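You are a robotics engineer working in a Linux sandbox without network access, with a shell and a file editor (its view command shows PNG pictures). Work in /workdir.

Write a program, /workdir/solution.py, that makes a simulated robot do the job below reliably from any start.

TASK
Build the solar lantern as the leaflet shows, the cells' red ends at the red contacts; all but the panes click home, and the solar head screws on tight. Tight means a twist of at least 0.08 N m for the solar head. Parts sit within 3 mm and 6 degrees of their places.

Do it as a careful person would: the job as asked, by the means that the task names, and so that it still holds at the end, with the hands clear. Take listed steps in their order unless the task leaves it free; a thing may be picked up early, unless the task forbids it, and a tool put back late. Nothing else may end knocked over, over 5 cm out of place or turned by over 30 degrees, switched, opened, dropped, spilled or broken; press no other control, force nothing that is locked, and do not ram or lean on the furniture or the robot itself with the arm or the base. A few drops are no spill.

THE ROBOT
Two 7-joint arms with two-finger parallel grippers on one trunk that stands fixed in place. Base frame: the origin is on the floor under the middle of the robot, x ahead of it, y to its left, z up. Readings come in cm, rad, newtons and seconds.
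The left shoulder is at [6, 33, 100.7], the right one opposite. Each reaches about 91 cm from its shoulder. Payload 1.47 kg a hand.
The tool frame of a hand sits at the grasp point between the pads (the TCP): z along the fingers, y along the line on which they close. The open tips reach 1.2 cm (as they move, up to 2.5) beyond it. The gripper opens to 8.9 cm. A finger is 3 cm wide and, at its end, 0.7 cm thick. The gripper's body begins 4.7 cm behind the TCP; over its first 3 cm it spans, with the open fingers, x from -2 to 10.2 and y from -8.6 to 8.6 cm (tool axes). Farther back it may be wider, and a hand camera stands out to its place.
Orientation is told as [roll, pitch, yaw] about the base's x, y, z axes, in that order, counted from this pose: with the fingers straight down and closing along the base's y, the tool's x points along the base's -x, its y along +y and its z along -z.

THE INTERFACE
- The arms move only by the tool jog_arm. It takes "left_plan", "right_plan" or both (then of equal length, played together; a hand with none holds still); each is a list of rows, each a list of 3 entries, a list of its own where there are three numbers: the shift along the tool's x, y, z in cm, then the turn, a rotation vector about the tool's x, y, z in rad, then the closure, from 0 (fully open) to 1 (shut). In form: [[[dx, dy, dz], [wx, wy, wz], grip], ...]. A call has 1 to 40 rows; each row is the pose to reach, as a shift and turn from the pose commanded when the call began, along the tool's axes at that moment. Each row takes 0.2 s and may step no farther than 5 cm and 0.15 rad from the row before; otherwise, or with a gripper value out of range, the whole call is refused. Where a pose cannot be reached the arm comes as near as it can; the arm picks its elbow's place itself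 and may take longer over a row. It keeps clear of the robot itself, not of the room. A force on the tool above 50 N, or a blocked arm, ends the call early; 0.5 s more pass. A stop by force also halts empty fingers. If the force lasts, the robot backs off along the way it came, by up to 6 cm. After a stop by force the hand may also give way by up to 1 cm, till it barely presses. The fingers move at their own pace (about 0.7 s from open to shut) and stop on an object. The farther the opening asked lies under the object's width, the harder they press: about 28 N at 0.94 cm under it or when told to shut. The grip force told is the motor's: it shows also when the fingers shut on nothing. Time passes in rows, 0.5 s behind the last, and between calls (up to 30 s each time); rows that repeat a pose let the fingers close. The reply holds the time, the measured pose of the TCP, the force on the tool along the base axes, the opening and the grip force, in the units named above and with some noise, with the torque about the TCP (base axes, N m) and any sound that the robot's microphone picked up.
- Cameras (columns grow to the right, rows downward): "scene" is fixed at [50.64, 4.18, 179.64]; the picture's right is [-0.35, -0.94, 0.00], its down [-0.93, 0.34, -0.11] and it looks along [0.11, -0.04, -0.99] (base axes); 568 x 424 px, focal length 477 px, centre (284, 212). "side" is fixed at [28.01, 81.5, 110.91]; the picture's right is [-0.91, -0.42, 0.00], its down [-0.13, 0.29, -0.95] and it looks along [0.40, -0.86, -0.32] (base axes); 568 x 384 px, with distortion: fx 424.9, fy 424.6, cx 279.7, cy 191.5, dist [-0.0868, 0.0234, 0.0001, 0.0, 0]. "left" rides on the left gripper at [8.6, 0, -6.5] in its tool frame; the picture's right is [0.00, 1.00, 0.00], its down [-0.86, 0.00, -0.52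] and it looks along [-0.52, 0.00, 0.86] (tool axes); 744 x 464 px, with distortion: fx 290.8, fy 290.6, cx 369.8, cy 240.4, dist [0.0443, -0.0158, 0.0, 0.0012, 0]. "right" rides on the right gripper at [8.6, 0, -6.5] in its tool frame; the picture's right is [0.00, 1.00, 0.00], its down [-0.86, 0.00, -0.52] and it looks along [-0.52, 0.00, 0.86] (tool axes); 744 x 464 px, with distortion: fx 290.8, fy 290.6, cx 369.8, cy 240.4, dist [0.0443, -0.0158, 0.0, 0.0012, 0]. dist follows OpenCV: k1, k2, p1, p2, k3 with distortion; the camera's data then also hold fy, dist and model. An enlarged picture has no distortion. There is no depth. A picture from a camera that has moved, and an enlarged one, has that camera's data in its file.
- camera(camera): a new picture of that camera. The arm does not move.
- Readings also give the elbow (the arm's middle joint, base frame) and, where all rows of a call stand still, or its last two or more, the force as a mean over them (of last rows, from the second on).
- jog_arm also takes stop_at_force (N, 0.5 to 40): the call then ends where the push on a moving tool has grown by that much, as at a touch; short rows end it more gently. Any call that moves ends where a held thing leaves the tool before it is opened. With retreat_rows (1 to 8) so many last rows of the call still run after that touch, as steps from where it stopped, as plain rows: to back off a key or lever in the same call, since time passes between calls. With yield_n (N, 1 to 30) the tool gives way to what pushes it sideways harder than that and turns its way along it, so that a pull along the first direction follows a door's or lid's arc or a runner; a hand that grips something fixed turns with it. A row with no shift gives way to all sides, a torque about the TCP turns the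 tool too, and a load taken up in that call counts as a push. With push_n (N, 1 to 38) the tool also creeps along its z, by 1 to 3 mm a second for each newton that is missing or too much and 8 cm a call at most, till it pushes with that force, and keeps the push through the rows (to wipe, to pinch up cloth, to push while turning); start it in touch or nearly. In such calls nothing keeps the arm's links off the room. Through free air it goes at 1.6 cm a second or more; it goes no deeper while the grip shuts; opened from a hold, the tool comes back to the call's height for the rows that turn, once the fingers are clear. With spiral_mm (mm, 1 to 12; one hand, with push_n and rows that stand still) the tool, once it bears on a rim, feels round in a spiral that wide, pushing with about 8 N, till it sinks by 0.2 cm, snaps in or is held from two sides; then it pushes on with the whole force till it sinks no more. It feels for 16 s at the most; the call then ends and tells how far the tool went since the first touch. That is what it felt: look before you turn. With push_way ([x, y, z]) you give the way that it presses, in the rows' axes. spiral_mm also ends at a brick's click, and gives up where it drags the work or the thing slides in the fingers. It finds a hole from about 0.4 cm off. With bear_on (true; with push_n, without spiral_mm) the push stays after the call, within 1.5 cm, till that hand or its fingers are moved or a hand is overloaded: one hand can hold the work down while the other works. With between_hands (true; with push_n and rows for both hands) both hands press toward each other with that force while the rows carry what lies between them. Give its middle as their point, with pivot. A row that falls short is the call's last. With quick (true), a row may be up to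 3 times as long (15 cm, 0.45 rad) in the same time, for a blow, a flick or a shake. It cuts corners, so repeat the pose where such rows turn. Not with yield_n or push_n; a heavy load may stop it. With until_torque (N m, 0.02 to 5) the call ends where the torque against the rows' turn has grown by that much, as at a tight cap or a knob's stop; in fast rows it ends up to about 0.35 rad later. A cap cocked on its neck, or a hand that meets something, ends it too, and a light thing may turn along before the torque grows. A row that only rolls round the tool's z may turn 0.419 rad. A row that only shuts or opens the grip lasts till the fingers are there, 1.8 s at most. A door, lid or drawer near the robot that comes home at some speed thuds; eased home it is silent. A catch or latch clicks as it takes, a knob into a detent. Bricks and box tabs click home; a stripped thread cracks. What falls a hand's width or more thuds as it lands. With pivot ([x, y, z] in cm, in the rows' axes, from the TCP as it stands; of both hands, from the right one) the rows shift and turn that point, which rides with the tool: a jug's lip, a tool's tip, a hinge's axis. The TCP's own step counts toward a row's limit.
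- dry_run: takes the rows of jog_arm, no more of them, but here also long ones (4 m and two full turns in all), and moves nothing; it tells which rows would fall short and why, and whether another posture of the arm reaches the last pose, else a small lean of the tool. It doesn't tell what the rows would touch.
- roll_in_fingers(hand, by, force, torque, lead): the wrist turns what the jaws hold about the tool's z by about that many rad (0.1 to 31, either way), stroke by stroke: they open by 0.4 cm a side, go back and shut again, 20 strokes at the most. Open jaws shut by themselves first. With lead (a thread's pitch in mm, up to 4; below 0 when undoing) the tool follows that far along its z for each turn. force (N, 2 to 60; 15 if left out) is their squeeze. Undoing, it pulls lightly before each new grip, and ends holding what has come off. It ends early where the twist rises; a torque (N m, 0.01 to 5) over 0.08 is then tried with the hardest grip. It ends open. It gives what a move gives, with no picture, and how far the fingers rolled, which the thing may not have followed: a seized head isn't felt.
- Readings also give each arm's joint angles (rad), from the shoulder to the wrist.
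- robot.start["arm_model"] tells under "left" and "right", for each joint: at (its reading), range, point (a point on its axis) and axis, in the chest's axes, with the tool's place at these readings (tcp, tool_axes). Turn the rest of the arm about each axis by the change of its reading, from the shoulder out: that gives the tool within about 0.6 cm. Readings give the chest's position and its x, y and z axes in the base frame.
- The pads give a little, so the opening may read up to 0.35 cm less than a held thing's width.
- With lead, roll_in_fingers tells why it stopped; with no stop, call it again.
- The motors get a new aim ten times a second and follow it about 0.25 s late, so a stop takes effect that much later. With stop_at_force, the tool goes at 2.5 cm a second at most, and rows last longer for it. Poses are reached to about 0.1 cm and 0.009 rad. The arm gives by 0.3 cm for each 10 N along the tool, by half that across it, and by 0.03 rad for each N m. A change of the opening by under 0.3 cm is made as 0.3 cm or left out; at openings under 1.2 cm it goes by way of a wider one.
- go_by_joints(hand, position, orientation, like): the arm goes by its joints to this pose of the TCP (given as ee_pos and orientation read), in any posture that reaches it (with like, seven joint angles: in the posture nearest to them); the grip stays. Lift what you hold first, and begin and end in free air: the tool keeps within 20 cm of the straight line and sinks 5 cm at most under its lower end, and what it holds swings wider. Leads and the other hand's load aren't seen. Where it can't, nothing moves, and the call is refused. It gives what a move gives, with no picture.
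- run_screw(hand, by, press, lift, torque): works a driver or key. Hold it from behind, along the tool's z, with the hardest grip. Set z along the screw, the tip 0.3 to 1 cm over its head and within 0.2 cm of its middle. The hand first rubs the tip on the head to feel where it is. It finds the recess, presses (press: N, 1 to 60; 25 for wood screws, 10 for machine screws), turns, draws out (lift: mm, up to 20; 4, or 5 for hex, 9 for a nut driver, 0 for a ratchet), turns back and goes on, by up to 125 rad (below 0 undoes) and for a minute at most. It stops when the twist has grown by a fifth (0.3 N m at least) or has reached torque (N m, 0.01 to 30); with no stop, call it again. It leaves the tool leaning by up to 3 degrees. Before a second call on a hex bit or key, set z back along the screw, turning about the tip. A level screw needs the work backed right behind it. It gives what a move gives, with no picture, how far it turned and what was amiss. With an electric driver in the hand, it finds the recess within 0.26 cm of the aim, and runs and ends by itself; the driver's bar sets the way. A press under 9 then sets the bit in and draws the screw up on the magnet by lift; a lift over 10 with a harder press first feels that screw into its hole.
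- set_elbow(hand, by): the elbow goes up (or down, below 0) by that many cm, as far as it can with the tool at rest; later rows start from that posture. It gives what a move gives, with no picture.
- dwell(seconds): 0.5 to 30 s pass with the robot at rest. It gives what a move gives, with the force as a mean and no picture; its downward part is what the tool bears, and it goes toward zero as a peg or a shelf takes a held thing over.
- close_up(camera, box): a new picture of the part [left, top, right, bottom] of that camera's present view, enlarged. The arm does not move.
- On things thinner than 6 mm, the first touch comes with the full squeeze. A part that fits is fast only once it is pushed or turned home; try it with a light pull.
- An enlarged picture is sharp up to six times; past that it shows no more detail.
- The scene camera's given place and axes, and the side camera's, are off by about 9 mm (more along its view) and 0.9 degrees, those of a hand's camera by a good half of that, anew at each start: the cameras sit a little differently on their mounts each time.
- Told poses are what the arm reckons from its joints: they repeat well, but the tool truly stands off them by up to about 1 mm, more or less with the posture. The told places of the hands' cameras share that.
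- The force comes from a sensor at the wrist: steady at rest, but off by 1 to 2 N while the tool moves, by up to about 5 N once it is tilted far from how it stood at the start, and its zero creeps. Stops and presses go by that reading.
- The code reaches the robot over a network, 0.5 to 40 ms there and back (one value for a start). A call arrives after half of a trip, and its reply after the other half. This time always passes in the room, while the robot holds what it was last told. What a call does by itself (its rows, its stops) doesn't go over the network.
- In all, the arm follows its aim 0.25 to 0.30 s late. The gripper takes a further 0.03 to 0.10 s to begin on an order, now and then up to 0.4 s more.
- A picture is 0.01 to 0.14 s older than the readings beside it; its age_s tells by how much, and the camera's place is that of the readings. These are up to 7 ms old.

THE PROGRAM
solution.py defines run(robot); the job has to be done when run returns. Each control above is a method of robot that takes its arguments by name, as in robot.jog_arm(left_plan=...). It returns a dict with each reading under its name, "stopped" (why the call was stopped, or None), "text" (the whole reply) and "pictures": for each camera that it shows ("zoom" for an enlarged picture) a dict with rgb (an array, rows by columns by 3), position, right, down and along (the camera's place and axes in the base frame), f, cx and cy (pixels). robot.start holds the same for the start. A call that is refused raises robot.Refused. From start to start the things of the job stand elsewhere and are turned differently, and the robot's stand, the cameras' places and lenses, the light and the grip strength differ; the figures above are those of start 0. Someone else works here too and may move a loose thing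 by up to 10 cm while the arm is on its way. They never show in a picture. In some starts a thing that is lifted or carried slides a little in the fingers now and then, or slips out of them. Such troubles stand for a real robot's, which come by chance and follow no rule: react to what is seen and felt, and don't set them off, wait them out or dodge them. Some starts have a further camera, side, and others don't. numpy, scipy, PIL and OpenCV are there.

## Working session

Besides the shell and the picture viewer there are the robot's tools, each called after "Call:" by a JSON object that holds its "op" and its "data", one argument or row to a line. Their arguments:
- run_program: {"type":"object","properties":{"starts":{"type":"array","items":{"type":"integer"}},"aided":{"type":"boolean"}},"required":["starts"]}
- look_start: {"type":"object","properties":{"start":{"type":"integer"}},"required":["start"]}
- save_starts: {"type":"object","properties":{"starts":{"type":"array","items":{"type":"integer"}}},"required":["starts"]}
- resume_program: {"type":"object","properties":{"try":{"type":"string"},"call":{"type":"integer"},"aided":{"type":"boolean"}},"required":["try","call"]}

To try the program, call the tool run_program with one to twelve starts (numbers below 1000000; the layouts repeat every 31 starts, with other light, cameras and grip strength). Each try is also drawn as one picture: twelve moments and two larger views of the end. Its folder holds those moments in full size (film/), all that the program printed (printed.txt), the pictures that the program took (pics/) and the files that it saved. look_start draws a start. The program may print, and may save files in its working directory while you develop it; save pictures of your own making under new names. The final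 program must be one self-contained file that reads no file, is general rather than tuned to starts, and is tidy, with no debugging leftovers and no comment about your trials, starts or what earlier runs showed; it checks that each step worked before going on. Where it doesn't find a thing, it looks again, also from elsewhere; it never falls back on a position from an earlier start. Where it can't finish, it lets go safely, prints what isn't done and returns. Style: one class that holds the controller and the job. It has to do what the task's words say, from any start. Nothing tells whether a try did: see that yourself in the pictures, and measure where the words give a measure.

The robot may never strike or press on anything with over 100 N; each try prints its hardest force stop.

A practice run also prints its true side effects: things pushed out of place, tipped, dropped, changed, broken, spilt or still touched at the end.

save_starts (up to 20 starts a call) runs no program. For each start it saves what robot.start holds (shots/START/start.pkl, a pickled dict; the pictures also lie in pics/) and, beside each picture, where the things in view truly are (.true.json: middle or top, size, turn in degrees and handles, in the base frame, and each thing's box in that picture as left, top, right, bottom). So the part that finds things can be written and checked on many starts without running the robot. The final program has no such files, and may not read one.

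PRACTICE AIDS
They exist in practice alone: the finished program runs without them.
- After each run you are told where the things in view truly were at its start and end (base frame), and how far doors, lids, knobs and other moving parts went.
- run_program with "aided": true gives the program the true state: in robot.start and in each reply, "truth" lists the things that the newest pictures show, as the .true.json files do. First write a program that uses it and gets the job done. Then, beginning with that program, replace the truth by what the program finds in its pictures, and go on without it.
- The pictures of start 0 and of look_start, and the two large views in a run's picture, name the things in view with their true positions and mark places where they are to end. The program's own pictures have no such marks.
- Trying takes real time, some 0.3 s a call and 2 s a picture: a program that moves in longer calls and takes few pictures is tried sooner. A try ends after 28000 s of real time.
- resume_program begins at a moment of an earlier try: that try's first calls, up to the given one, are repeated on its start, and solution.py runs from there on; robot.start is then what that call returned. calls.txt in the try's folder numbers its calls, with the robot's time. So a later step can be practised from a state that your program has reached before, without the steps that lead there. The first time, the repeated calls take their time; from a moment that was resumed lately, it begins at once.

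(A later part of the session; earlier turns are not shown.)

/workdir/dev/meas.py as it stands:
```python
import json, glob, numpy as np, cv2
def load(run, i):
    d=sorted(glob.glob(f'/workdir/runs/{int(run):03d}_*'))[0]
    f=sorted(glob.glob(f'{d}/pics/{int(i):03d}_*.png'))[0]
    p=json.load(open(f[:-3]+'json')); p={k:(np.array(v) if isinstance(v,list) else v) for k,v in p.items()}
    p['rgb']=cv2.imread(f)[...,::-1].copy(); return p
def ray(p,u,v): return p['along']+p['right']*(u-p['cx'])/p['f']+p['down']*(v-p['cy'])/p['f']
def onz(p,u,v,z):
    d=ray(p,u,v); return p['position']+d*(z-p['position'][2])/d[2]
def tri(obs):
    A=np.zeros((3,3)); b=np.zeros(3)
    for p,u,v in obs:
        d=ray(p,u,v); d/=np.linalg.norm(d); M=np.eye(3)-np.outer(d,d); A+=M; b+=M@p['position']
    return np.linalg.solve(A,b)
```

```bash
cd /workdir && ls && cat src/a_geom.py
```

```text
__pycache__
dev
mk.sh
mont.py
pics
runs
shots
solution.py
src
start0
tab.py
view
"""Builds the solar lantern: cells, cover, candle, posts, panes, roof, solar head.

Lengths are in cm and angles in rad; a pose is a 4 x 4 matrix. Each part has a wire model that is
fitted to the edges in the hand cameras' pictures: before it is taken, while it is held and once it is in place.
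"""
import itertools
import math
from types import SimpleNamespace

import cv2
import numpy as np
from scipy import ndimage, optimize, spatial
from scipy.spatial.transform import Rotation

PI = math.pi


# ------------------------------------------------------------------ poses

def shift(x=0.0, y=0.0, z=0.0):
    pose = np.eye(4)
    pose[:3, 3] = x, y, z
    return pose


def turn(x=0.0, y=0.0, z=0.0):
    pose = np.eye(4)
    pose[:3, :3] = cv2.Rodrigues(np.array([x, y, z], float))[0]
    return pose


def step(six):
    """The pose of a shift and a rotation vector."""
    return shift(*six[:3]) @ turn(*six[3:])


def six_of(pose):
    return np.r_[pose[:3, 3], Rotation.from_matrix(pose[:3, :3]).as_rotvec()]


def inverse(pose):
    return np.linalg.inv(pose)


def carry(pose, points):
    return np.asarray(points, float) @ pose[:3, :3].T + pose[:3, 3]


def heading(pose, axis=0):
    return math.atan2(pose[1, axis], pose[0, axis])


def wrap(angle, period=2 * PI):
    return (angle + period / 2) % period - period / 2


def unit(vectors):
    return vectors / np.maximum(np.linalg.norm(vectors, axis=-1, keepdims=True), 1e-9)


# ------------------------------------------------------------------ wire models

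def block(rings, x=0.0, y=0.0):
    """Corners of a convex solid with rectangular rings (half x, half y, z) round (x, y)."""
    return np.array([(x + i * a, y + j * b, z) for a, b, z in rings for i, j in ((1, 1), (-1, 1), (-1, -1), (1, -1))])


def box(half_x, half_y, bottom, top, x=0.0, y=0.0):
    return block([(half_x, half_y, bottom), (half_x, half_y, top)], x, y)


def lathe(rings, sides=40):
    """Corners of a convex solid with round rings (radius, z)."""
    angles = np.arange(sides) * 2 * PI / sides
    return np.array([(r * math.cos(a), r * math.sin(a), z) for r, z in rings for a in angles])


def planes_of(corners):
    planes = spatial.ConvexHull(corners).equations
    return planes[np.unique(planes.round(4) + 0.0, axis=0, return_index=True)[1]]


def inside(solids, points, margin=0.0):
    hit = np.zeros(len(points), bool)
    for planes in solids:
        hit |= (points @ planes[:, :3].T + planes[:, 3]).max(1) < margin
    return hit


def wire_model(solids, lines=(), clear=(), spacing=0.2):
    """Points along the edges of a union of convex solids, along lines drawn on it and round its clear solids.

    Each edge point is a row: place, direction, and the normals of the two faces that meet there.
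    """
    hulls = [planes_of(corners) for corners in solids]

    def along(start, end, first, second):
        count = max(1, round(np.linalg.norm(end - start) / spacing))
        return [np.r_[start + (end - start) * (k + 0.5) / count, unit(end - start), first, second] for k in range(count)]

    rows = []
    for corners in [*solids, *clear]:
        planes = planes_of(corners)
        touching = np.abs(corners @ planes[:, :3].T + planes[:, 3]) < 1e-4
        for i, j in np.argwhere(np.triu(touching.T.astype(int) @ touching, 1) >= 2):
            ends = corners[touching[:, i] & touching[:, j]]
            rows += along(ends[0], ends[-1], planes[i, :3], planes[j, :3])
    rows = np.array(rows)
    across = np.cross(rows[:, 3:6], rows[:, 6:9])
    filled = sum(inside(hulls, rows[:, :3] + 0.02 * (math.cos(a) * rows[:, 6:9] + math.sin(a) * across), 1e-5).astype(int)
                 for a in (np.arange(16) + 0.5) * PI / 8)
    rounded = (rows[:, 6:9] * rows[:, 9:12]).sum(1) > 0.985
    keep = (filled < 16) & ((filled != 8) | rounded)
    drawn = [row for loop in lines for a, b in zip(loop[:-1], loop[1:]) for row in along(a, b, np.zeros(3), np.zeros(3))]
    return SimpleNamespace(edges=np.vstack([rows[keep]] + drawn), rounded=np.r_[rounded[keep], np.zeros(len(drawn), bool)],
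                           solids=hulls, corners=np.vstack([*solids, *clear]))


def closed(points):
    return np.vstack([points, points[:1]])


def hidden(solids, points, eye):
    """Which points lie behind the solids, seen from the eye."""
    covered = np.zeros(len(points), bool)
    start = points + 0.04 * unit(eye - points)
    for planes in solids:
        near = start @ planes[:, :3].T + planes[:, 3] + 0.004
        far = planes[:, :3] @ eye + planes[:, 3] + 0.004
        with np.errstate(divide='ignore', invalid='ignore'):
            crossing = near / (near - far)
        enters = np.where(near > 0, np.where(far > 0, 2.0, crossing), 0.0).max(1)
        leaves = np.where((near <= 0) & (far > 0), crossing, 1.0).min(1)
        covered |= enters < leaves
    return covered


# ------------------------------------------------------------------ fitting a model to a picture

def project(view, points):
    """Pixels and depths of points in the base frame."""
    local = carry(inverse(view.pose), points)
    depth = np.maximum(local[..., 2], 0.5)
    return view.centre + view.focal * local[..., :2] / depth[..., None], depth


def on_level(view, pixels, z):
    """Where the rays through the pixels meet a level plane."""
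    slopes = (np.asarray(pixels, float) - view.centre) / view.focal
    rays = np.concatenate([slopes, np.ones_like(slopes[..., :1])], -1) @ view.pose[:3, :3].T
    return view.pose[:3, 3] + rays * (z - view.pose[2, 3]) / np.minimum(rays[..., 2:], -1e-3)


def seen_edges(view, model, pose, blockers=()):
    """The edge points of the model that the picture shows; blockers are pairs of solids and their pose."""
    eye = carry(inverse(pose), view.pose[:3, 3])
    edges = model.edges
    first, second = (((eye - edges[:, :3]) * edges[:, k:k + 3]).sum(1) >= 0 for k in (6, 9))
    edges = edges[np.where(model.rounded, first != second, first | second)]
    pixels, depth = project(view, carry(pose, edges[:, :3]))
    edges = edges[(pixels > 3).all(1) & (pixels < np.array(view.image.shape[1::-1]) - 4).all(1) & (depth > 1)]
    for solids, place in [(model.solids, pose), *blockers]:
        back = inverse(place)
        edges = edges[~hidden(solids, carry(back @ pose, edges[:, :3]), carry(back, view.pose[:3, 3]))]
    return edges


def edge_profiles(view, edges, pose, reach):
    """For each edge point: the contrast across the edge, within reach pixels of it, how far a small step of the
    model moves the edge there, and the pixels to a cm."""
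    pixels, depth = project(view, carry(pose, edges[:, :3]))
    tangent = unit(project(view, carry(pose, edges[:, :3] + 0.01 * edges[:, 3:6]))[0] - pixels)
    normal = tangent[:, ::-1] * (1, -1)
    slopes = np.stack([((project(view, carry(pose @ step(e * 1e-4), edges[:, :3]))[0] - pixels) * normal).sum(1) / 1e-4
                       for e in np.eye(6)], 1)
    grid = (pixels[:, None] + np.arange(-reach - 1, reach + 2)[:, None] * normal[:, None]).astype(np.float32)
    colours = sum(cv2.remap(view.image, grid + (k * tangent[:, None]).astype(np.float32), None, cv2.INTER_LINEAR,
                            borderMode=cv2.BORDER_REPLICATE) for k in (-3, -1.5, 0, 1.5, 3)) / 5
    change = np.sqrt(((colours[:, 2:] - colours[:, :-2]) ** 2).mean(2))
    level = colours[:, 1:-1].mean(2)
    return change, 1.5 + 0.035 * level, slopes, view.focal / depth


def rough_fit(view, model, pose, spread, blockers=()):
    """The pose within the spread (a step in the model's axes) under whose edges the picture has most contrast."""
    spread = np.asarray(spread, float)
    trials = np.random.default_rng(0).uniform(-1, 1, (2500, 6))
    trials[0] = 0
    for share in (1.0, 0.4, 0.16):
        edges = seen_edges(view, model, pose, blockers)
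        if len(edges) < 12:
            break
        edges = edges[::1 + len(edges) // 500]
        slopes = edge_profiles(view, edges, pose, 1)[2]
        span = np.abs(slopes) @ spread * share
        reach = int(min(np.percentile(span, 90), 150)) + 3
        change, faint, slopes, _ = edge_profiles(view, edges, pose, reach)
        strength = change ** 2 / (change ** 2 + (1.5 * faint) ** 2)
        blur = max(1.0, np.median(span) / 14)
        strength = ndimage.gaussian_filter1d(ndimage.maximum_filter1d(strength, 2 * int(blur) - 1, axis=1), blur, axis=1)
        offsets = np.clip(np.rint(trials * spread * share @ slopes.T).astype(int) + reach, 0, 2 * reach)
        scores = strength[np.arange(len(edges)), offsets].mean(1)
        pose = pose @ step(trials[scores.argmax()] * spread * share)
    return pose


def edge_errors(view, edges, pose, tolerance):
    """How far (pixels) the picture's edge lies from each edge point, with weights, slopes and pixels to a cm."""
    scale = view.focal / project(view, carry(pose, edges[:, :3]))[1]
    width = np.maximum(tolerance * scale, 0.9)
    reach = int(2.5 * width.max()) + 2
    change, faint, slopes, scale = edge_profiles(view, edges, pose, reach)
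    left, middle, right = change[:, :-2], change[:, 1:-1], change[:, 2:]
    clear = middle ** 2 / (middle ** 2 + faint[:, 1:-1] ** 2)
    place = np.arange(1 - reach, reach) + 0.5 * (right - left) / np.maximum(2 * middle - left - right, 1e-3)
    merit = np.where((middle > left) & (middle >= right), clear ** 2 * np.exp(-0.5 * (place / width[:, None]) ** 2), 0)
    rows, best = np.arange(len(edges)), merit.argmax(1)
    return np.where(merit[rows, best] > 0, place[rows, best], 0), merit[rows, best], slopes, scale


def fine_fit(views, model, pose, prior, sigma, blockers=()):
    """Least squares on the edges in some pictures, with a prior pose and its sigmas in the model's axes.

    Gives the pose and the share of the model's visible edges that the pictures bear out.
    """
    stiffness = 1 / np.asarray(sigma, float) ** 2
    support = 0.0
    for k, tolerance in enumerate((0.1, 0.07, 0.05, 0.035, 0.025, 0.02, 0.02, 0.02)):
        if k % 3 == 0:
            shown = [seen_edges(view, model, pose, [*blockers, *view.blockers]) for view in views]
        parts = [edge_errors(view, edges, pose, tolerance) for view, edges in zip(views, shown) if len(edges)]
        if sum(len(part[0]) for part in parts) < 12:
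            return pose, 0.0
        errors, merit, slopes, scale = (np.concatenate(column) for column in zip(*parts))
        weights = merit / (1.5 ** 2 + (0.04 * scale) ** 2)
        normal = (slopes.T * weights) @ slopes + np.diag(stiffness)
        pose = pose @ step(np.linalg.solve(normal, (slopes.T * weights) @ errors + stiffness * six_of(inverse(pose) @ prior)))
        support = float((merit > 0.3).mean())
    return pose, support
```

```bash
cd /workdir && cat src/b_models.py src/b_robot.py src/c_control.py && cat mk.sh
```

```text
# ------------------------------------------------------------------ the parts

HOLES = [(4.6, 4.6), (-4.6, 4.6), (-4.6, -4.6), (4.6, -4.6)]
DECK = 3.6
LYING = turn(y=PI / 2)


def base_model():
    """The base: its foot on z = 0, the red contacts on +x."""
    solids = [block([(6.4, 6.4, 0), (6.4, 6.4, 0.78), (5.68, 5.68, 1.24)]), box(3.83, 3.83, 0, 1.6)]
    for k in range(4):
        solids += [carry(turn(z=k * PI / 2), wall) for wall in (box(0.885, 4.05, 0, DECK, 4.715), box(0.225, 5.6, 0, DECK, 5.375))]
    for side in (1, -1):
        solids.append(box(0.205, 3.83, 1.6, 3.27, side * 3.625))
        for bay in (1.6, -1.6):
            solids.append(box(0.36, 0.66, 1.6, 2.8, side * 2.98, bay))
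            solids += [box(0.19, 0.15, 1.6, 2.32, side * 2.1, bay + y) for y in (0.9, -0.9)]
    return wire_model(solids)


def post_model():
    solids = [block([(0.36, 0.36, 0), (0.5, 0.5, 0.25), (0.5, 0.5, 1.6)]),
              block([(0.4, 0.4, 1.6), (0.4, 0.4, 11.78), (0.28, 0.28, 12.1)])]
    solids += [block([(0.295, 0.295, 1.6), (0.295, 0.295, 11.77), (0.16, 0.16, 12.09)], x, y)
               for x in (0.505, -0.505) for y in (0.505, -0.505)]
    return wire_model(solids)


def pane_model():
    """Dark bars in a clear sheet."""
    bars = [box(3.68, 0.17, low, high) for low, high in ((0.3, 0.8), (4.95, 5.25), (9.4, 9.9))] + [box(0.15, 0.17, 0.8, 9.4)]
    return wire_model(bars, clear=[block([(3.84, 0.15, 0), (4.1, 0.15, 0.26), (4.1, 0.15, 9.94), (3.84, 0.15, 10.2)])])


MODELS = {
    'base': base_model(),
    'cell': wire_model([lathe([(0.7, -2.5), (0.7, 2.4)])], lines=[closed(lathe([(0.702, 1.2)]))]),
    'cover': wire_model([block([(3.65, 3.65, 0), (3.75, 3.75, 0.1), (3.75, 3.75, 0.3)]), lathe([(1.1, 0.3), (1.1, 1.75), (0.95, 1.9)])]),
    'candle': wire_model([lathe([(1.7, 0), (1.7, 4.8), (1.5, 5.0)]), lathe([(0.19, 5.0), (0.55, 5.7), (0.1, 7.1)])]),
    'post': post_model(),
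    'pane': pane_model(),
    'roof': wire_model([block([(6, 6, 0), (6, 6, 1.25), (2.3, 2.3, 3.8)]), lathe([(2, 3.8), (2, 5.83), (1.85, 6)])]),
    'head': wire_model([lathe([(2.7, 0), (2.7, 2), (2.5, 2.2)])]),
    'rest': wire_model([box(3.6, 4.2, 0, 0.8)]),
    'holder': wire_model([box(10, 2.8, 0, 2.2)]),
    'rack': wire_model([box(5.45, 9, 0, 2.6)]),
}


# ------------------------------------------------------------------ the hand

HANDS = ('left', 'right')
OTHER = {'left': 'right', 'right': 'left'}
DOWN = np.diag([-1.0, 1.0, -1.0, 1.0])
MOUNT = shift(8.64, 0, -6.5) @ turn(y=-0.5434) @ turn(z=PI / 2)
WIDEST = 8.88


def tip_depth(opening):
    """How far the finger tips reach beyond the TCP."""
    return math.sqrt(5.5 ** 2 - (opening / 2 - 0.9) ** 2) - 2.955


def finger_solids(opening, margin=0.0):
    tip, inner = tip_depth(opening), opening / 2
    solids = []
    for side in (1, -1):
        solids += [box(1.6 + margin, 0.36 + margin / 2, tip - 4.0, tip + margin, 0, side * (inner + 0.36 + margin / 2)),
                   box(0.8 + margin, 0.35 + margin, tip - 4.0, tip - 0.8 + margin, 0, side * (inner + 1.05)),
                   box(1.5 + margin, 1.5 + margin, tip - 8.0, tip - 3.9 + margin, 0, side * (inner + 1.5))]
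    return solids


class Failed(Exception):
    """A step did not work."""


class LanternBuilder:
    """The controller of the two arms and the job."""

    def __init__(self, robot):
        self.robot = robot
        self.reply = robot.start
        self.closure = dict.fromkeys(HANDS, 0.0)
        self.mount_error = dict.fromkeys(HANDS, np.eye(4))
        self.reading_error = dict.fromkeys(HANDS, np.zeros(6))
        self.sounds = []

    # -------------------------------------------------------------- readings

    def call(self, control, **arguments):
        reply = getattr(self.robot, control)(**arguments)
        if 'clock' in reply:
            self.reply = reply
        self.sounds += [line for line in reply['text'].lower().splitlines() if 'click' in line or 'thud' in line]
        return reply

    def reading(self, hand, name):
        return np.array(self.reply[f'{hand}_{name}'], float)

    def told_tool(self, hand):
        pose = shift(*self.reading(hand, 'ee_pos'))
        pose[:3, :3] = Rotation.from_euler('xyz', self.reading(hand, 'orientation')).as_matrix()
        return pose @ DOWN

    def tool(self, hand):
        """The tool's pose, in agreement with where its camera was told to be in the last picture."""
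        told, error = self.told_tool(hand), self.reading_error[hand]
        pose = turn(*error[3:]) @ told
        pose[:3, 3] = told[:3, 3] + error[:3]
        return pose

    def opening(self, hand):
        return float(self.reading(hand, 'grip_width'))

    # -------------------------------------------------------------- kinematics

    def arm(self, hand, angles):
        """The tool's pose and the joints' points and axes at these joint angles."""
        model = self.robot.start['arm_model'][hand]
        rotation, origin = np.eye(3), np.array(self.robot.start['chest position'], float)
        points, axes = np.array(model['point']), unit(np.array(model['axis']))
        for k, change in enumerate(angles - np.array(model['at'])):
            joint = cv2.Rodrigues(axes[k] * change)[0]
            moved = rotation @ (points[k] - joint @ points[k])
            points[k], axes[k] = rotation @ points[k] + origin, rotation @ axes[k]
            rotation, origin = rotation @ joint, origin + moved
        pose = shift(*(rotation @ model['tcp'] + origin))
        pose[:3, :3] = rotation @ np.array(model['tool_axes']).T
        return pose, points, axes

    def posture(self, hand, pose):
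        """Joint angles for the pose with the elbow straight up, or None where the arm would be near a limit."""
        model = self.robot.start['arm_model'][hand]
        wrist = carry(pose, [0, 0, -24.7]) - self.robot.start['chest position'] - model['point'][0]
        if np.linalg.norm(wrist) > 73:
            return None
        angles = np.array([math.atan2(wrist[1], wrist[0]) * model['axis'][0][2], 0.3, 0, 1.7, 0, 1.0, 0])
        at, _, axes = self.arm(hand, angles)
        angles[6] = heading(inverse(at) @ pose) * (axes[6] @ at[:3, 2])
        free = [0, 1, 3, 4, 5, 6]
        for _ in range(25):
            at, points, axes = self.arm(hand, angles)
            error = np.r_[(pose[:3, 3] - at[:3, 3]) / 30, cv2.Rodrigues(pose[:3, :3] @ at[:3, :3].T)[0].ravel()]
            if np.abs(error).max() < 5e-4:
                angles[6] = wrap(angles[6])
                roomy = 0.62 < angles[3] < 2.9 and 0.3 < angles[5] < 2.7 and abs(angles[4]) < 2.0 and abs(angles[6]) < 2.9
                return angles if roomy else None
            jacobian = np.vstack([np.cross(axes, at[:3, 3] - points).T / 30, axes.T])[:, free]
            change = jacobian.T @ np.linalg.solve(jacobian @ jacobian.T + 1e-3 * np.eye(6), error)
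            angles[free] += change * min(1.0, 0.5 / np.abs(change).max())
        return None

    # -------------------------------------------------------------- motion

    def jog(self, hand, steps, **options):
        """Plays steps (shift and rotation vector in the tool's axes) as rows; gives the reason of a stop, if any."""
        rows = [[list(map(float, six[:3])), list(map(float, six[3:])), self.closure[hand]] for six in steps]
        return self.call('jog_arm', **{f'{hand}_plan': rows}, **options)['stopped']

    def follow(self, hand, poses, **options):
        """Goes through the poses, a row each."""
        for first in range(0, len(poses), 40):
            back = inverse(self.tool(hand))
            stopped = self.jog(hand, [six_of(back @ pose) for pose in poses[first:first + 40]], **options)
            if stopped:
                return stopped
        return None

    @staticmethod
    def line(start, goal, pace=4.0):
        """Poses along the straight way, pace cm apart at most, with a gentle start and end."""
        change = six_of(inverse(start) @ goal)
        count = math.ceil(max(np.linalg.norm(change[:3]) / pace, np.linalg.norm(change[3:]) / 0.12, 1e-6))
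        shares = np.r_[np.arange(count) + 0.5, count] / count
        return [start @ step(change * share) for share in shares]

    def glide(self, hand, goal, pace=4.0, **options):
        return self.follow(hand, self.line(self.tool(hand), goal, pace), **options)

    def swing(self, hand, start, goal):
        """Poses along the straight way, turning as the joints allow."""
        first, last = self.posture(hand, start), self.posture(hand, goal)
        first = self.reading(hand, 'joint angles') if first is None else first
        if last is None:
            raise Failed('a pose is out of reach')
        count = math.ceil(max(np.linalg.norm(goal[:3, 3] - start[:3, 3]) / 4.0, np.abs(last - first)[4:].max() / 0.125, 1))
        while True:
            poses = []
            for share in np.r_[np.arange(count) + 0.5, count] / count:
                pose = self.arm(hand, first + share * (last - first))[0]
                pose[:3, 3] = start[:3, 3] + share * (goal[:3, 3] - start[:3, 3])
                poses.append(pose)
            poses[-1] = goal
            if max(np.linalg.norm(six_of(inverse(a) @ b)[3:]) for a, b in zip(poses[:-1], poses[1:])) < 0.135:
                return poses
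            count += 1 + count // 10

    def set_posture(self, hand, pose):
        """Goes to the pose by the joints, into the posture with the elbow up."""
        angles = self.posture(hand, pose)
        self.call('go_by_joints', hand=hand, position=pose[:3, 3].tolist(), like=angles.tolist(),
                  orientation=Rotation.from_matrix((pose @ DOWN)[:3, :3]).as_euler('xyz').tolist())

    def fingers(self, hand, opening):
        self.closure[hand] = float(np.clip(1 - opening / WIDEST, 0, 1))
        self.jog(hand, [np.zeros(6)] * 2)

    # -------------------------------------------------------------- pictures

    def look(self, hand, points=None, margin=1.0):
        """A picture of the hand's camera, enlarged to the points with a margin in cm."""
        lens = self.robot.start['pictures'][hand]
        size = np.array(lens['rgb'].shape[1::-1], float)
        low, high = np.zeros(2), size
        if points is not None:
            local = carry(inverse(self.tool(hand) @ MOUNT @ self.mount_error[hand]), points)
            depth = np.maximum(local[:, 2:], 2.0)
            slopes = np.clip(np.vstack([(local[:, :2] - margin) / depth, (local[:, :2] + margin) / depth]), -1.3, 1.3)
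            square = (slopes ** 2).sum(1, keepdims=True)
            pixels = slopes * (1 + lens['dist'][0] * square + lens['dist'][1] * square ** 2) * lens['f'] + (lens['cx'], lens['cy'])
            low, high = np.clip(pixels.min(0), 0, size), np.clip(pixels.max(0), 0, size)
            span = size * np.clip(((high - low) / size).max(), 1 / 6, 1)
            low = np.clip((low + high - span) / 2, 0, size - span)
            high = low + span
        picture = self.call('close_up', camera=hand, box=[round(v) for v in (*low, *high)])['pictures']['zoom']
        told = shift(*picture['position'])
        told[:3, :3] = Rotation.from_matrix(np.c_[picture['right'], picture['down'], picture['along']]).as_matrix()
        tool, read = told @ inverse(MOUNT), self.told_tool(hand)
        self.reading_error[hand] = np.r_[tool[:3, 3] - read[:3, 3], six_of(tool @ inverse(read))[3:]]
        return SimpleNamespace(hand=hand, told=told, pose=told @ self.mount_error[hand], focal=picture['f'],
                               centre=np.array([picture['cx'], picture['cy']]),
                               image=cv2.GaussianBlur(picture['rgb'].astype(np.float32), (0, 0), 0.7),
                               blockers=[([planes_of(solid) for solid in finger_solids(self.opening(hand), 0.08)], tool)])
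#!/bin/bash
cd /workdir; cat src/[a-y]_*.py dev/xlib.py "$@" > solution.py; python3 -m py_compile solution.py
```

```bash
cd /workdir && cat dev/xlib.py dev/e6.py dev/e9.py dev/vis.py dev/show.py
```

```text
import pickle
np.set_printoptions(precision=3, suppress=True, linewidth=200)
class X(LanternBuilder):
    def __init__(s, robot):
        super().__init__(robot); s.truth = robot.start.get('truth'); s.views = []; s.verbose = True
    def call(s, control, **a):
        r = super().call(control, **a)
        if r.get('truth'): s.truth = r['truth']
        if control not in ('close_up', 'camera'):
            h = a.get('hand') or ('left' if 'left_plan' in a else 'right')
            known = ('clock', 'left_', 'right_', 'chest', 'left joints', 'right joints')
            extra = [l for l in r['text'].splitlines() if not l.startswith(known)]
            if s.verbose or extra: print(f"{r['clock']:.0f}", control[:4], h[0], np.array(r[h + '_ee_pos']), 'F', r[h + '_ft_force'], 'M', r[h + '_ft_torque'], 'w', r[h + '_grip_width'], r[h + '_grasp_force'], {k: v for k, v in a.items() if 'plan' not in k and k not in ('position', 'like', 'orientation', 'hand')} or '', extra or '')
        else: s.rgb = list(r['pictures'].values())[0]['rgb']
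        return r
    def shot(s, tag, hand, pts=None, margin=1., **extra):
        v = s.look(hand, pts, margin)
        s.views.append(dict(tag=tag, hand=hand, told=v.told, pose=v.pose, focal=v.focal, centre=v.centre, rgb=s.rgb, opening=s.opening(hand), tools={h: s.tool(h) for h in HANDS}, truth=s.truth, **extra))
        return v
    def dump(s): pickle.dump(s.views, open('views.pkl', 'wb'))
    def true(s, name):
        return [shift(*t['centre'][:2], t['foot_top_z'][0]) @ turn(z=np.radians(t['yaw'])) for t in s.truth if t['name'] == name]
    def go(s, hand, goal): return s.follow(hand, s.swing(hand, s.tool(hand), goal))
    def aim(s, P, dist, yaw, pitch=0., off=0.):
        R = turn(z=yaw) @ turn(y=pitch) @ DOWN; a = 0.5434 - off
        return shift(*(np.array(P) - R[:3, :3] @ (np.array([-math.sin(a), 0, math.cos(a)]) * dist + MOUNT[:3, 3]))) @ R
def down(x, y, z, yaw=PI): return shift(x, y, z) @ turn(z=yaw) @ DOWN
FIX8 = {'right': step([0.4631, 0.0354, -0.2959, 0.0026, 0.0012, -0.0028]), 'left': step([0.1685, -0.1362, 0.8025, -0.0014, 0.0063, 0.002])}

def run(robot):
    s = X(robot)
    try: job(s)
    finally: s.dump()
def calib(s, B):
    obs = []
    for hand in HANDS:
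        side = 1 if hand == 'left' else -1
        s.set_posture(hand, down(45, 28 * side, 108))
    for hand in HANDS:
        side = 1 if hand == 'left' else -1
        for yaw, pitch, d in ((PI + .3, -0.1, 32), (PI / 2, 0, 30), (-PI / 2, 0, 30), (PI, -0.5, 30), (PI - 1., .2, 32), (PI + 1., -.3, 32)):
            g = s.aim(B[:3, 3] + [0, 0, 2], d, yaw, pitch, 0.1)
            if s.posture(hand, g) is None or g[2, 3] < 93: print('skip', hand, yaw, pitch, g[:3, 3]); continue
            s.go(hand, g); v = s.shot('cal', hand, [B[:3, 3] + [0, 0, 2]], 10)
            T = rough_fit(v, MODELS['base'], B, [1.2, 1.2, 1, .02, .02, .05], v.blockers); T, q = fine_fit([v], MODELS['base'], T, B, [1, 1, 1, .1, .1, .1])
            print(hand, six_of(inverse(B) @ T), q); obs.append((hand, v.told, inverse(v.pose) @ T))
        s.go(hand, down(45, 28 * side, 108))
    W = np.array([1, 1, 1, 10, 10, 10]) / 0.03
    def res(p):
        fix = {'left': step(p[:6]), 'right': step(p[6:12])}
        return np.concatenate([six_of(inverse(B @ step(p[12:])) @ told @ fix[h] @ C) * W for h, told, C in obs] + [p[:12] / np.tile([.5, .5, .5, .01, .01, .01], 2)])
    r = optimize.least_squares(res, np.zeros(18)); p = r.x
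    print('calib', p, r.fun[:-12].reshape(-1, 6) / W)
    s.mount_error = {'left': step(p[:6]), 'right': step(p[6:12])}
    return B @ step(p[12:])
def settle(s, hand, goal):
    for _ in range(4):
        e = six_of(inverse(s.tool(hand)) @ goal)
        if np.abs(e[:3]).max() < 0.035 and np.abs(e[3:]).max() < 0.003: break
        s.glide(hand, goal, 2)
    print('   settle', six_of(inverse(s.tool(hand)) @ goal))
def take(s, hand, G, w, up=101):
    v = s.verbose; s.verbose = False
    s.fingers(hand, w); s.go(hand, shift(z=max(up - G[2, 3], 0)) @ G); s.glide(hand, shift(z=3) @ G); settle(s, hand, shift(z=3) @ G); s.glide(hand, G, 1); s.verbose = v; s.fingers(hand, 0)
    s.verbose = False; s.glide(hand, shift(z=3) @ G, 1); s.glide(hand, shift(z=max(up - G[2, 3], 3)) @ G); s.verbose = v
def put(s, hand, kind, grip, B, seat, clear, w, force=20, over=0.5, up=101, sig=(.1, .1, .1, .02, .02, .02)):
    """grip: part in tool"""
    s.verbose = False
    G = B @ seat @ inverse(grip)
    s.go(hand, shift(z=max(up - G[2, 3], clear)) @ G); s.glide(hand, shift(z=clear) @ G)
    M = MODELS[kind]
    for k in range(2):
        P = s.tool(hand) @ grip
        v = s.shot(kind + '_hover', hand, np.vstack([carry(P, M.corners), carry(B, MODELS['base'].corners)]), 0.5)
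        P = s.tool(hand) @ grip
        P1 = rough_fit(v, M, P, np.array(sig) * 2, v.blockers); P1, q = fine_fit([v], M, P1, P, sig, [(MODELS['base'].solids, B)])
        B1, qb = fine_fit([v], MODELS['base'], B, B, [.3, .3, .1, .005, .005, .03], [(M.solids, P1)] + s.placed)
        print(kind, 'in hand', six_of(inverse(P) @ P1), round(q, 2), 'base', six_of(inverse(B) @ B1), round(qb, 2))
        if q > .4: grip = inverse(s.tool(hand)) @ P1
        if qb > .5: B = B1
        G = B @ seat @ inverse(grip)
        settle(s, hand, shift(z=clear) @ G)
    s.verbose = True
    print('goal', G[:3, 3])
    s.glide(hand, shift(z=-over) @ G, .25, stop_at_force=4); print('   left', six_of(inverse(G) @ s.tool(hand)))
    if force:
        s.jog(hand, [np.zeros(6)] * 8, push_n=force, push_way=(s.tool(hand)[:3, :3].T @ [0, 0, -1]).tolist()); print('   left', six_of(inverse(G) @ s.tool(hand)))
    s.call('dwell', seconds=.5)
    s.fingers(hand, w); s.verbose = False
    s.glide(hand, shift(z=3) @ s.tool(hand), 1); s.glide(hand, shift(z=max(up - s.tool(hand)[2, 3], 1)) @ s.tool(hand))
    v = s.shot(kind + '_after', hand, np.vstack([carry(B @ seat, M.corners), carry(B, MODELS['base'].corners)]), 0.5)
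    P1, q = fine_fit([v], M, B @ seat, B @ seat, sig, [(MODELS['base'].solids, B)])
    print(kind, 'after', six_of(inverse(B @ seat) @ P1), round(q, 2), [(t['centre'], t['yaw'], t['tilt'], t['foot_top_z']) for t in s.truth if kind in t['name']], flush=True)
    s.placed.append((M.solids, B @ seat))
    return B
def best(s, hand, cands):
    ok = [(abs(wrap(heading(G) - 0.)), i) for i, G in enumerate(cands) if s.posture(hand, G) is not None]
    return min(ok)[1]
def job(s):
    N = ['lantern base','battery cover','electric candle','lantern roof','solar head','corner post','rechargeable cell','lantern pane']
    T = {n: s.true(n) for n in N}; truth0 = s.truth; s.placed = []
    s.verbose = False
    B = calib(s, T['lantern base'][0]); print(B)
    home = lambda h: s.go(h, down(45, 28 if h == 'left' else -28, 108))
    Y = lambda a: turn(z=a)
    for k, t in enumerate(x for x in truth0 if x['name'] == 'rechargeable cell'):
        P = shift(*t['centre']) @ Y(np.radians(t['yaw'])) @ LYING; seat = shift(0, 1.6 * (1 - 2 * k), 2.3) @ LYING
        opts = [inverse(LYING) @ shift(z=2.53 - 0.3) @ Y(a) @ DOWN for a in (0, PI)]
        g = [g for g in opts if s.posture('left', P @ g) is not None and s.posture('left', B @ seat @ g) is not None][0]
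        take(s, 'left', P @ g, 2.6, 95); B = put(s, 'left', 'cell', inverse(g), B, seat, 2.5, 1.75, 15, up=95)
    P = T['battery cover'][0]; g = min((shift(z=2.95) @ Y(a * PI / 2) @ DOWN for a in range(4)), key=lambda g: abs(heading(P @ g)))
    seat = min((shift(z=3.28) @ Y(a * PI / 2) for a in range(4)), key=lambda S: abs(heading(B @ S @ g)))
    take(s, 'left', P @ g, 4.5, 95); B = put(s, 'left', 'cover', inverse(g), B, seat, 1.5, 4, 20, up=95)
    t = [x for x in truth0 if x['name'] == 'electric candle'][0]
    P = shift(*t['centre']) @ Y(np.radians(t['yaw'])) @ LYING @ shift(z=-3.55)
    opts = [shift(z=3.6) @ turn(y=-PI / 4) @ shift(z=0.8) @ Y(a) @ DOWN for a in (0, PI)]
    done = False
    home('left')
    for hand in HANDS:
        for g in opts:
            for a in range(8):
                seat = shift(z=3.58) @ Y(a * PI / 4); G = B @ seat @ g
                if not done and all(s.posture(hand, x) is not None for x in (P @ g, shift(z=15) @ P @ g, G, shift(z=12) @ G)) and G[:3, 2] @ unit(G[:3, 3] - [6, 33 if hand == 'left' else -33, G[2, 3]]) > .4 and G[2, 0] > 0:
                    print('candle', hand, P @ g, G)
                    take(s, hand, P @ g, 5.5, 92); B = put(s, hand, 'candle', inverse(g), B, seat, 2.5, 5, 20, up=92); home(hand); done = True
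    for P, (x, y) in zip(T['corner post'], HOLES):
        g = min((shift(z=12.1) @ Y(a * PI / 2) @ DOWN for a in range(4)), key=lambda g: abs(heading(P @ g)))
        seat = min((shift(x, y, 2.0) @ Y(a * PI / 2) for a in range(4)), key=lambda S: abs(heading(B @ S @ g)))
        take(s, 'right', P @ g, 3, 102); B = put(s, 'right', 'post', inverse(g), B, seat, 2.4, 2.6, 20, up=102, sig=(.1, .05, .1, .005, .02, .01))
    for P, k in zip(T['lantern pane'], range(4)):
        g = min((shift(z=9.7) @ Y(a * PI) @ DOWN for a in range(2)), key=lambda g: abs(heading(P @ g)))
        seat = min((Y(k * PI / 2) @ shift(0, 4.6, 3.6) @ Y(a * PI) for a in range(2)), key=lambda S: abs(heading(B @ S @ g)))
        take(s, 'right', P @ g, 2, 100); B = put(s, 'right', 'pane', inverse(g), B, seat, 11.2, 1.5, 0, up=100, sig=(.1, .05, .1, .005, .01, .01))
    home('right')
    P = T['lantern roof'][0]; g = min((shift(z=6.7) @ Y(a * PI / 2) @ DOWN for a in range(4)), key=lambda g: abs(heading(P @ g)))
    seat = min((shift(z=13.3) @ Y(a * PI / 2) for a in range(4)), key=lambda S: abs(heading(B @ S @ g)))
    take(s, 'left', P @ g, 7, 98); B = put(s, 'left', 'roof', inverse(g), B, seat, 2.0, 6, 25, up=98, over=1.)
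    P = T['solar head'][0]; g = shift(z=2.6) @ Y(PI - heading(P)) @ DOWN
    seat = shift(z=18.0) @ Y(heading(P) - heading(B))
    take(s, 'left', P @ g, 7.5, 99)
    s.go('left', shift(z=3) @ B @ seat @ g); settle(s, 'left', shift(z=2) @ B @ seat @ g); s.shot('head_hover', 'left')
    s.verbose = True
    s.glide('left', shift(z=-1) @ B @ seat @ g, .25, stop_at_force=4)
    s.call('roll_in_fingers', hand='left', by=20, lead=3, torque=0.2, force=30)
    s.glide('left', shift(z=4) @ s.tool('left'), 1); s.shot('end', 'left'); home('left')

def run(robot):
    s = X(robot); s.verbose = False
    try: job(s)
    finally: s.dump()
def gaze(hand, point, back, side, roll, dist):
    out = unit(np.r_[point[:2] - (6, 33 if hand == 'left' else -33), 0]); left = np.cross([0, 0, 1], out)
    along = unit(out * back + left * side - [0, 0, 1])
    right = unit(np.cross(along, out)); C = shift(*(point - along * dist)); C[:3, :3] = np.c_[right, np.cross(along, right), along]
    return C @ turn(z=roll) @ turn(x=-0.1) @ inverse(MOUNT)
def job(s):
    B = s.true('lantern base')[0]
    for hand in HANDS:
        side = 1 if hand == 'left' else -1
        s.set_posture(hand, shift(48, 21 * side, 107) @ turn(y=-.3) @ turn(z=PI) @ DOWN); s.shot('near', hand)
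    for hand in HANDS:
        side = 1 if hand == 'left' else -1
        s.set_posture(hand, shift(66, 21 * side, 107) @ turn(y=-.6) @ turn(z=PI) @ DOWN); s.shot('far', hand)
        s.set_posture(hand, down(42, 36 if side > 0 else -27, 110))
    for hand in HANDS:
        side = 1 if hand == 'left' else -1
        for back, sd, roll in ((0, 0, 0), (0.1, 0, 1.4), (0.1, 0, -1.4), (.5, .35, 0.5), (.5, -.35, -0.5)):
            for more in np.arange(0, .8, .1):
                g = gaze(hand, B[:3, 3] + [0, 0, 2], back + more, sd, roll, 36 * math.hypot(1, back + more, sd) ** .8)
                if s.posture(hand, g) is not None: break
            else: print('skip', hand, back, sd, roll); continue
            print(hand, round(more, 1), g[:3, 3], g[:3, 2], carry(g, [0, 0, -24.7]))
            s.set_posture(hand, g); s.shot('cal', hand, [B[:3, 3] + [0, 0, 2]], 10)
        s.set_posture(hand, down(42, 36 if side > 0 else -27, 110))
import sys, glob, json, pickle
sys.path.insert(0,'/workdir/dev')
import os
for f in sorted(glob.glob('/workdir/src/[ab]_*.py')): exec(compile(open(f).read(), f, 'exec'))
from meas import load
np.set_printoptions(precision=3,suppress=True,linewidth=180)
def mkview(p, fix=np.eye(4)):
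    T=np.eye(4); U,_,V=np.linalg.svd(np.c_[p['right'],p['down'],p['along']]); T[:3,:3]=U@V; T[:3,3]=p['position']
    return SimpleNamespace(told=T,pose=T@fix,focal=p['f'],centre=np.array([p['cx'],p['cy']]),rgb=p['rgb'],image=cv2.GaussianBlur(p['rgb'].astype(np.float32),(0,0),0.7),blockers=[])
def overlay(view, items, up=2, gamma=0.6, blockers=()):
    im=np.clip(255*(view.rgb[...,::-1]/255.)**gamma,0,255).astype(np.uint8)
    im=cv2.resize(im,None,fx=up,fy=up,interpolation=cv2.INTER_CUBIC)
    for model,pose in items:
        e=seen_edges(view,model,pose,[*blockers,*view.blockers])
        if not len(e): continue
        err,merit,_,_=edge_errors(view,e,pose,0.02)
        for (u,v),m in zip(project(view,carry(pose,e[:,:3]))[0],merit):
            cv2.circle(im,(int(((u+.5)*up-.5)*16),int(((v+.5)*up-.5)*16)),14 if up>1 else 8,(0,255,0) if m>0.3 else (0,0,255),-1,cv2.LINE_AA,4)
    return im
def ptri(obs):
    """obs: (view, pose, u, v) -> point in model axes"""
    A=np.zeros((3,3)); b=np.zeros(3)
    for v,T,x,y in obs:
        C=inverse(T)@v.pose; d=C[:3,:3]@np.r_[(np.array([x,y])-v.centre)/v.focal,1]; d/=np.linalg.norm(d); M=np.eye(3)-np.outer(d,d); A+=M; b+=M@C[:3,3]
    return np.linalg.solve(A,b)
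def pplane(v,T,x,y,axis,val):
    C=inverse(T)@v.pose; d=C[:3,:3]@np.r_[(np.array([x,y])-v.centre)/v.focal,1]
    return C[:3,3]+d*(val-C[axis,3])/d[axis]
def score(M,views,poses,tol):
    s=0
    for v,T in zip(views,poses):
        e=seen_edges(v,M,T,v.blockers)
        if len(e): s+=(edge_errors(v,e,T,tol)[1]-0.25).sum()
    return s
def dims(make,par,views,poses,names=None,steps=(0.06,0.03,0.015),refit=None):
    for st in steps:
        for n in names or par:
            c={}
            def f(k):
                if k not in c:
                    try: c[k]=score(make(**{**par,n:par[n]+k*st}),views,poses,max(st,0.015))
                    except Exception as e: c[k]=-1e9
                return c[k]
            k=0
            for it in range(5):
                b=max((k,k-1,k+1),key=f)
                if b==k: break
                k=b
            par[n]=round(par[n]+k*st,3)
        M=make(**par)
        if refit is not None: poses[:]=[fine_fit([v],M,T,T,refit)[0] for v,T in zip(views,poses)]
        print(par)
    return par
_a=0.5434
MOUNT=np.eye(4); MOUNT[:3,:3]=np.array([[0,1,0],[-np.cos(_a),0,-np.sin(_a)],[-np.sin(_a),0,np.cos(_a)]]).T; MOUNT[:3,3]=8.64,0,-6.5
def undist(p):
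    if 'dist' not in p: return p
    K=np.array([[p['f'],0,p['cx']],[0,p['fy'],p['cy']],[0,0,1]]); K2=K.copy(); K2[1,1]=p['f']
    q=dict(p); q['rgb']=cv2.undistort(p['rgb'],K,np.array(p['dist']),None,K2); return q
FIX8={'right':step([0.4631,0.0354,-0.2959,0.0026,0.0012,-0.0028]),'left':step([0.1685,-0.1362,0.8025,-0.0014,0.0063,0.002])}
def views(run):
    d=sorted(glob.glob(f'/workdir/runs/{int(run):03d}_*'))[0]; out=[]
    for v in pickle.load(open(d+'/views.pkl','rb')):
        v=SimpleNamespace(**v); v.image=cv2.GaussianBlur(v.rgb.astype(np.float32),(0,0),0.7)
        v.blockers=[([planes_of(s) for s in finger_solids(v.opening,0.08)],v.told@inverse(MOUNT))]; out.append(v)
    return out
def true(v,name): return [shift(*t['centre'][:2], t['foot_top_z'][0]) @ turn(z=np.radians(t['yaw'])) for t in v.truth if t['name'] == name]
import mont
from vis import *
def show(V,ids,cols=2,gamma=.7,scale=1.):
    ims=[]
    for i in ids:
        im=np.clip(255*(V[i].rgb[...,::-1]/255.)**gamma,0,255).astype(np.uint8).copy()
        cv2.putText(im,f'{i} {V[i].tag}',(4,16),0,0.5,(0,255,255),1); ims.append(im)
    mont.mont(ims,'/workdir/view/m.png',cols,scale=scale)
if __name__=='__main__':
    show(views(sys.argv[1]),[int(a) for a in sys.argv[2:]])
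```

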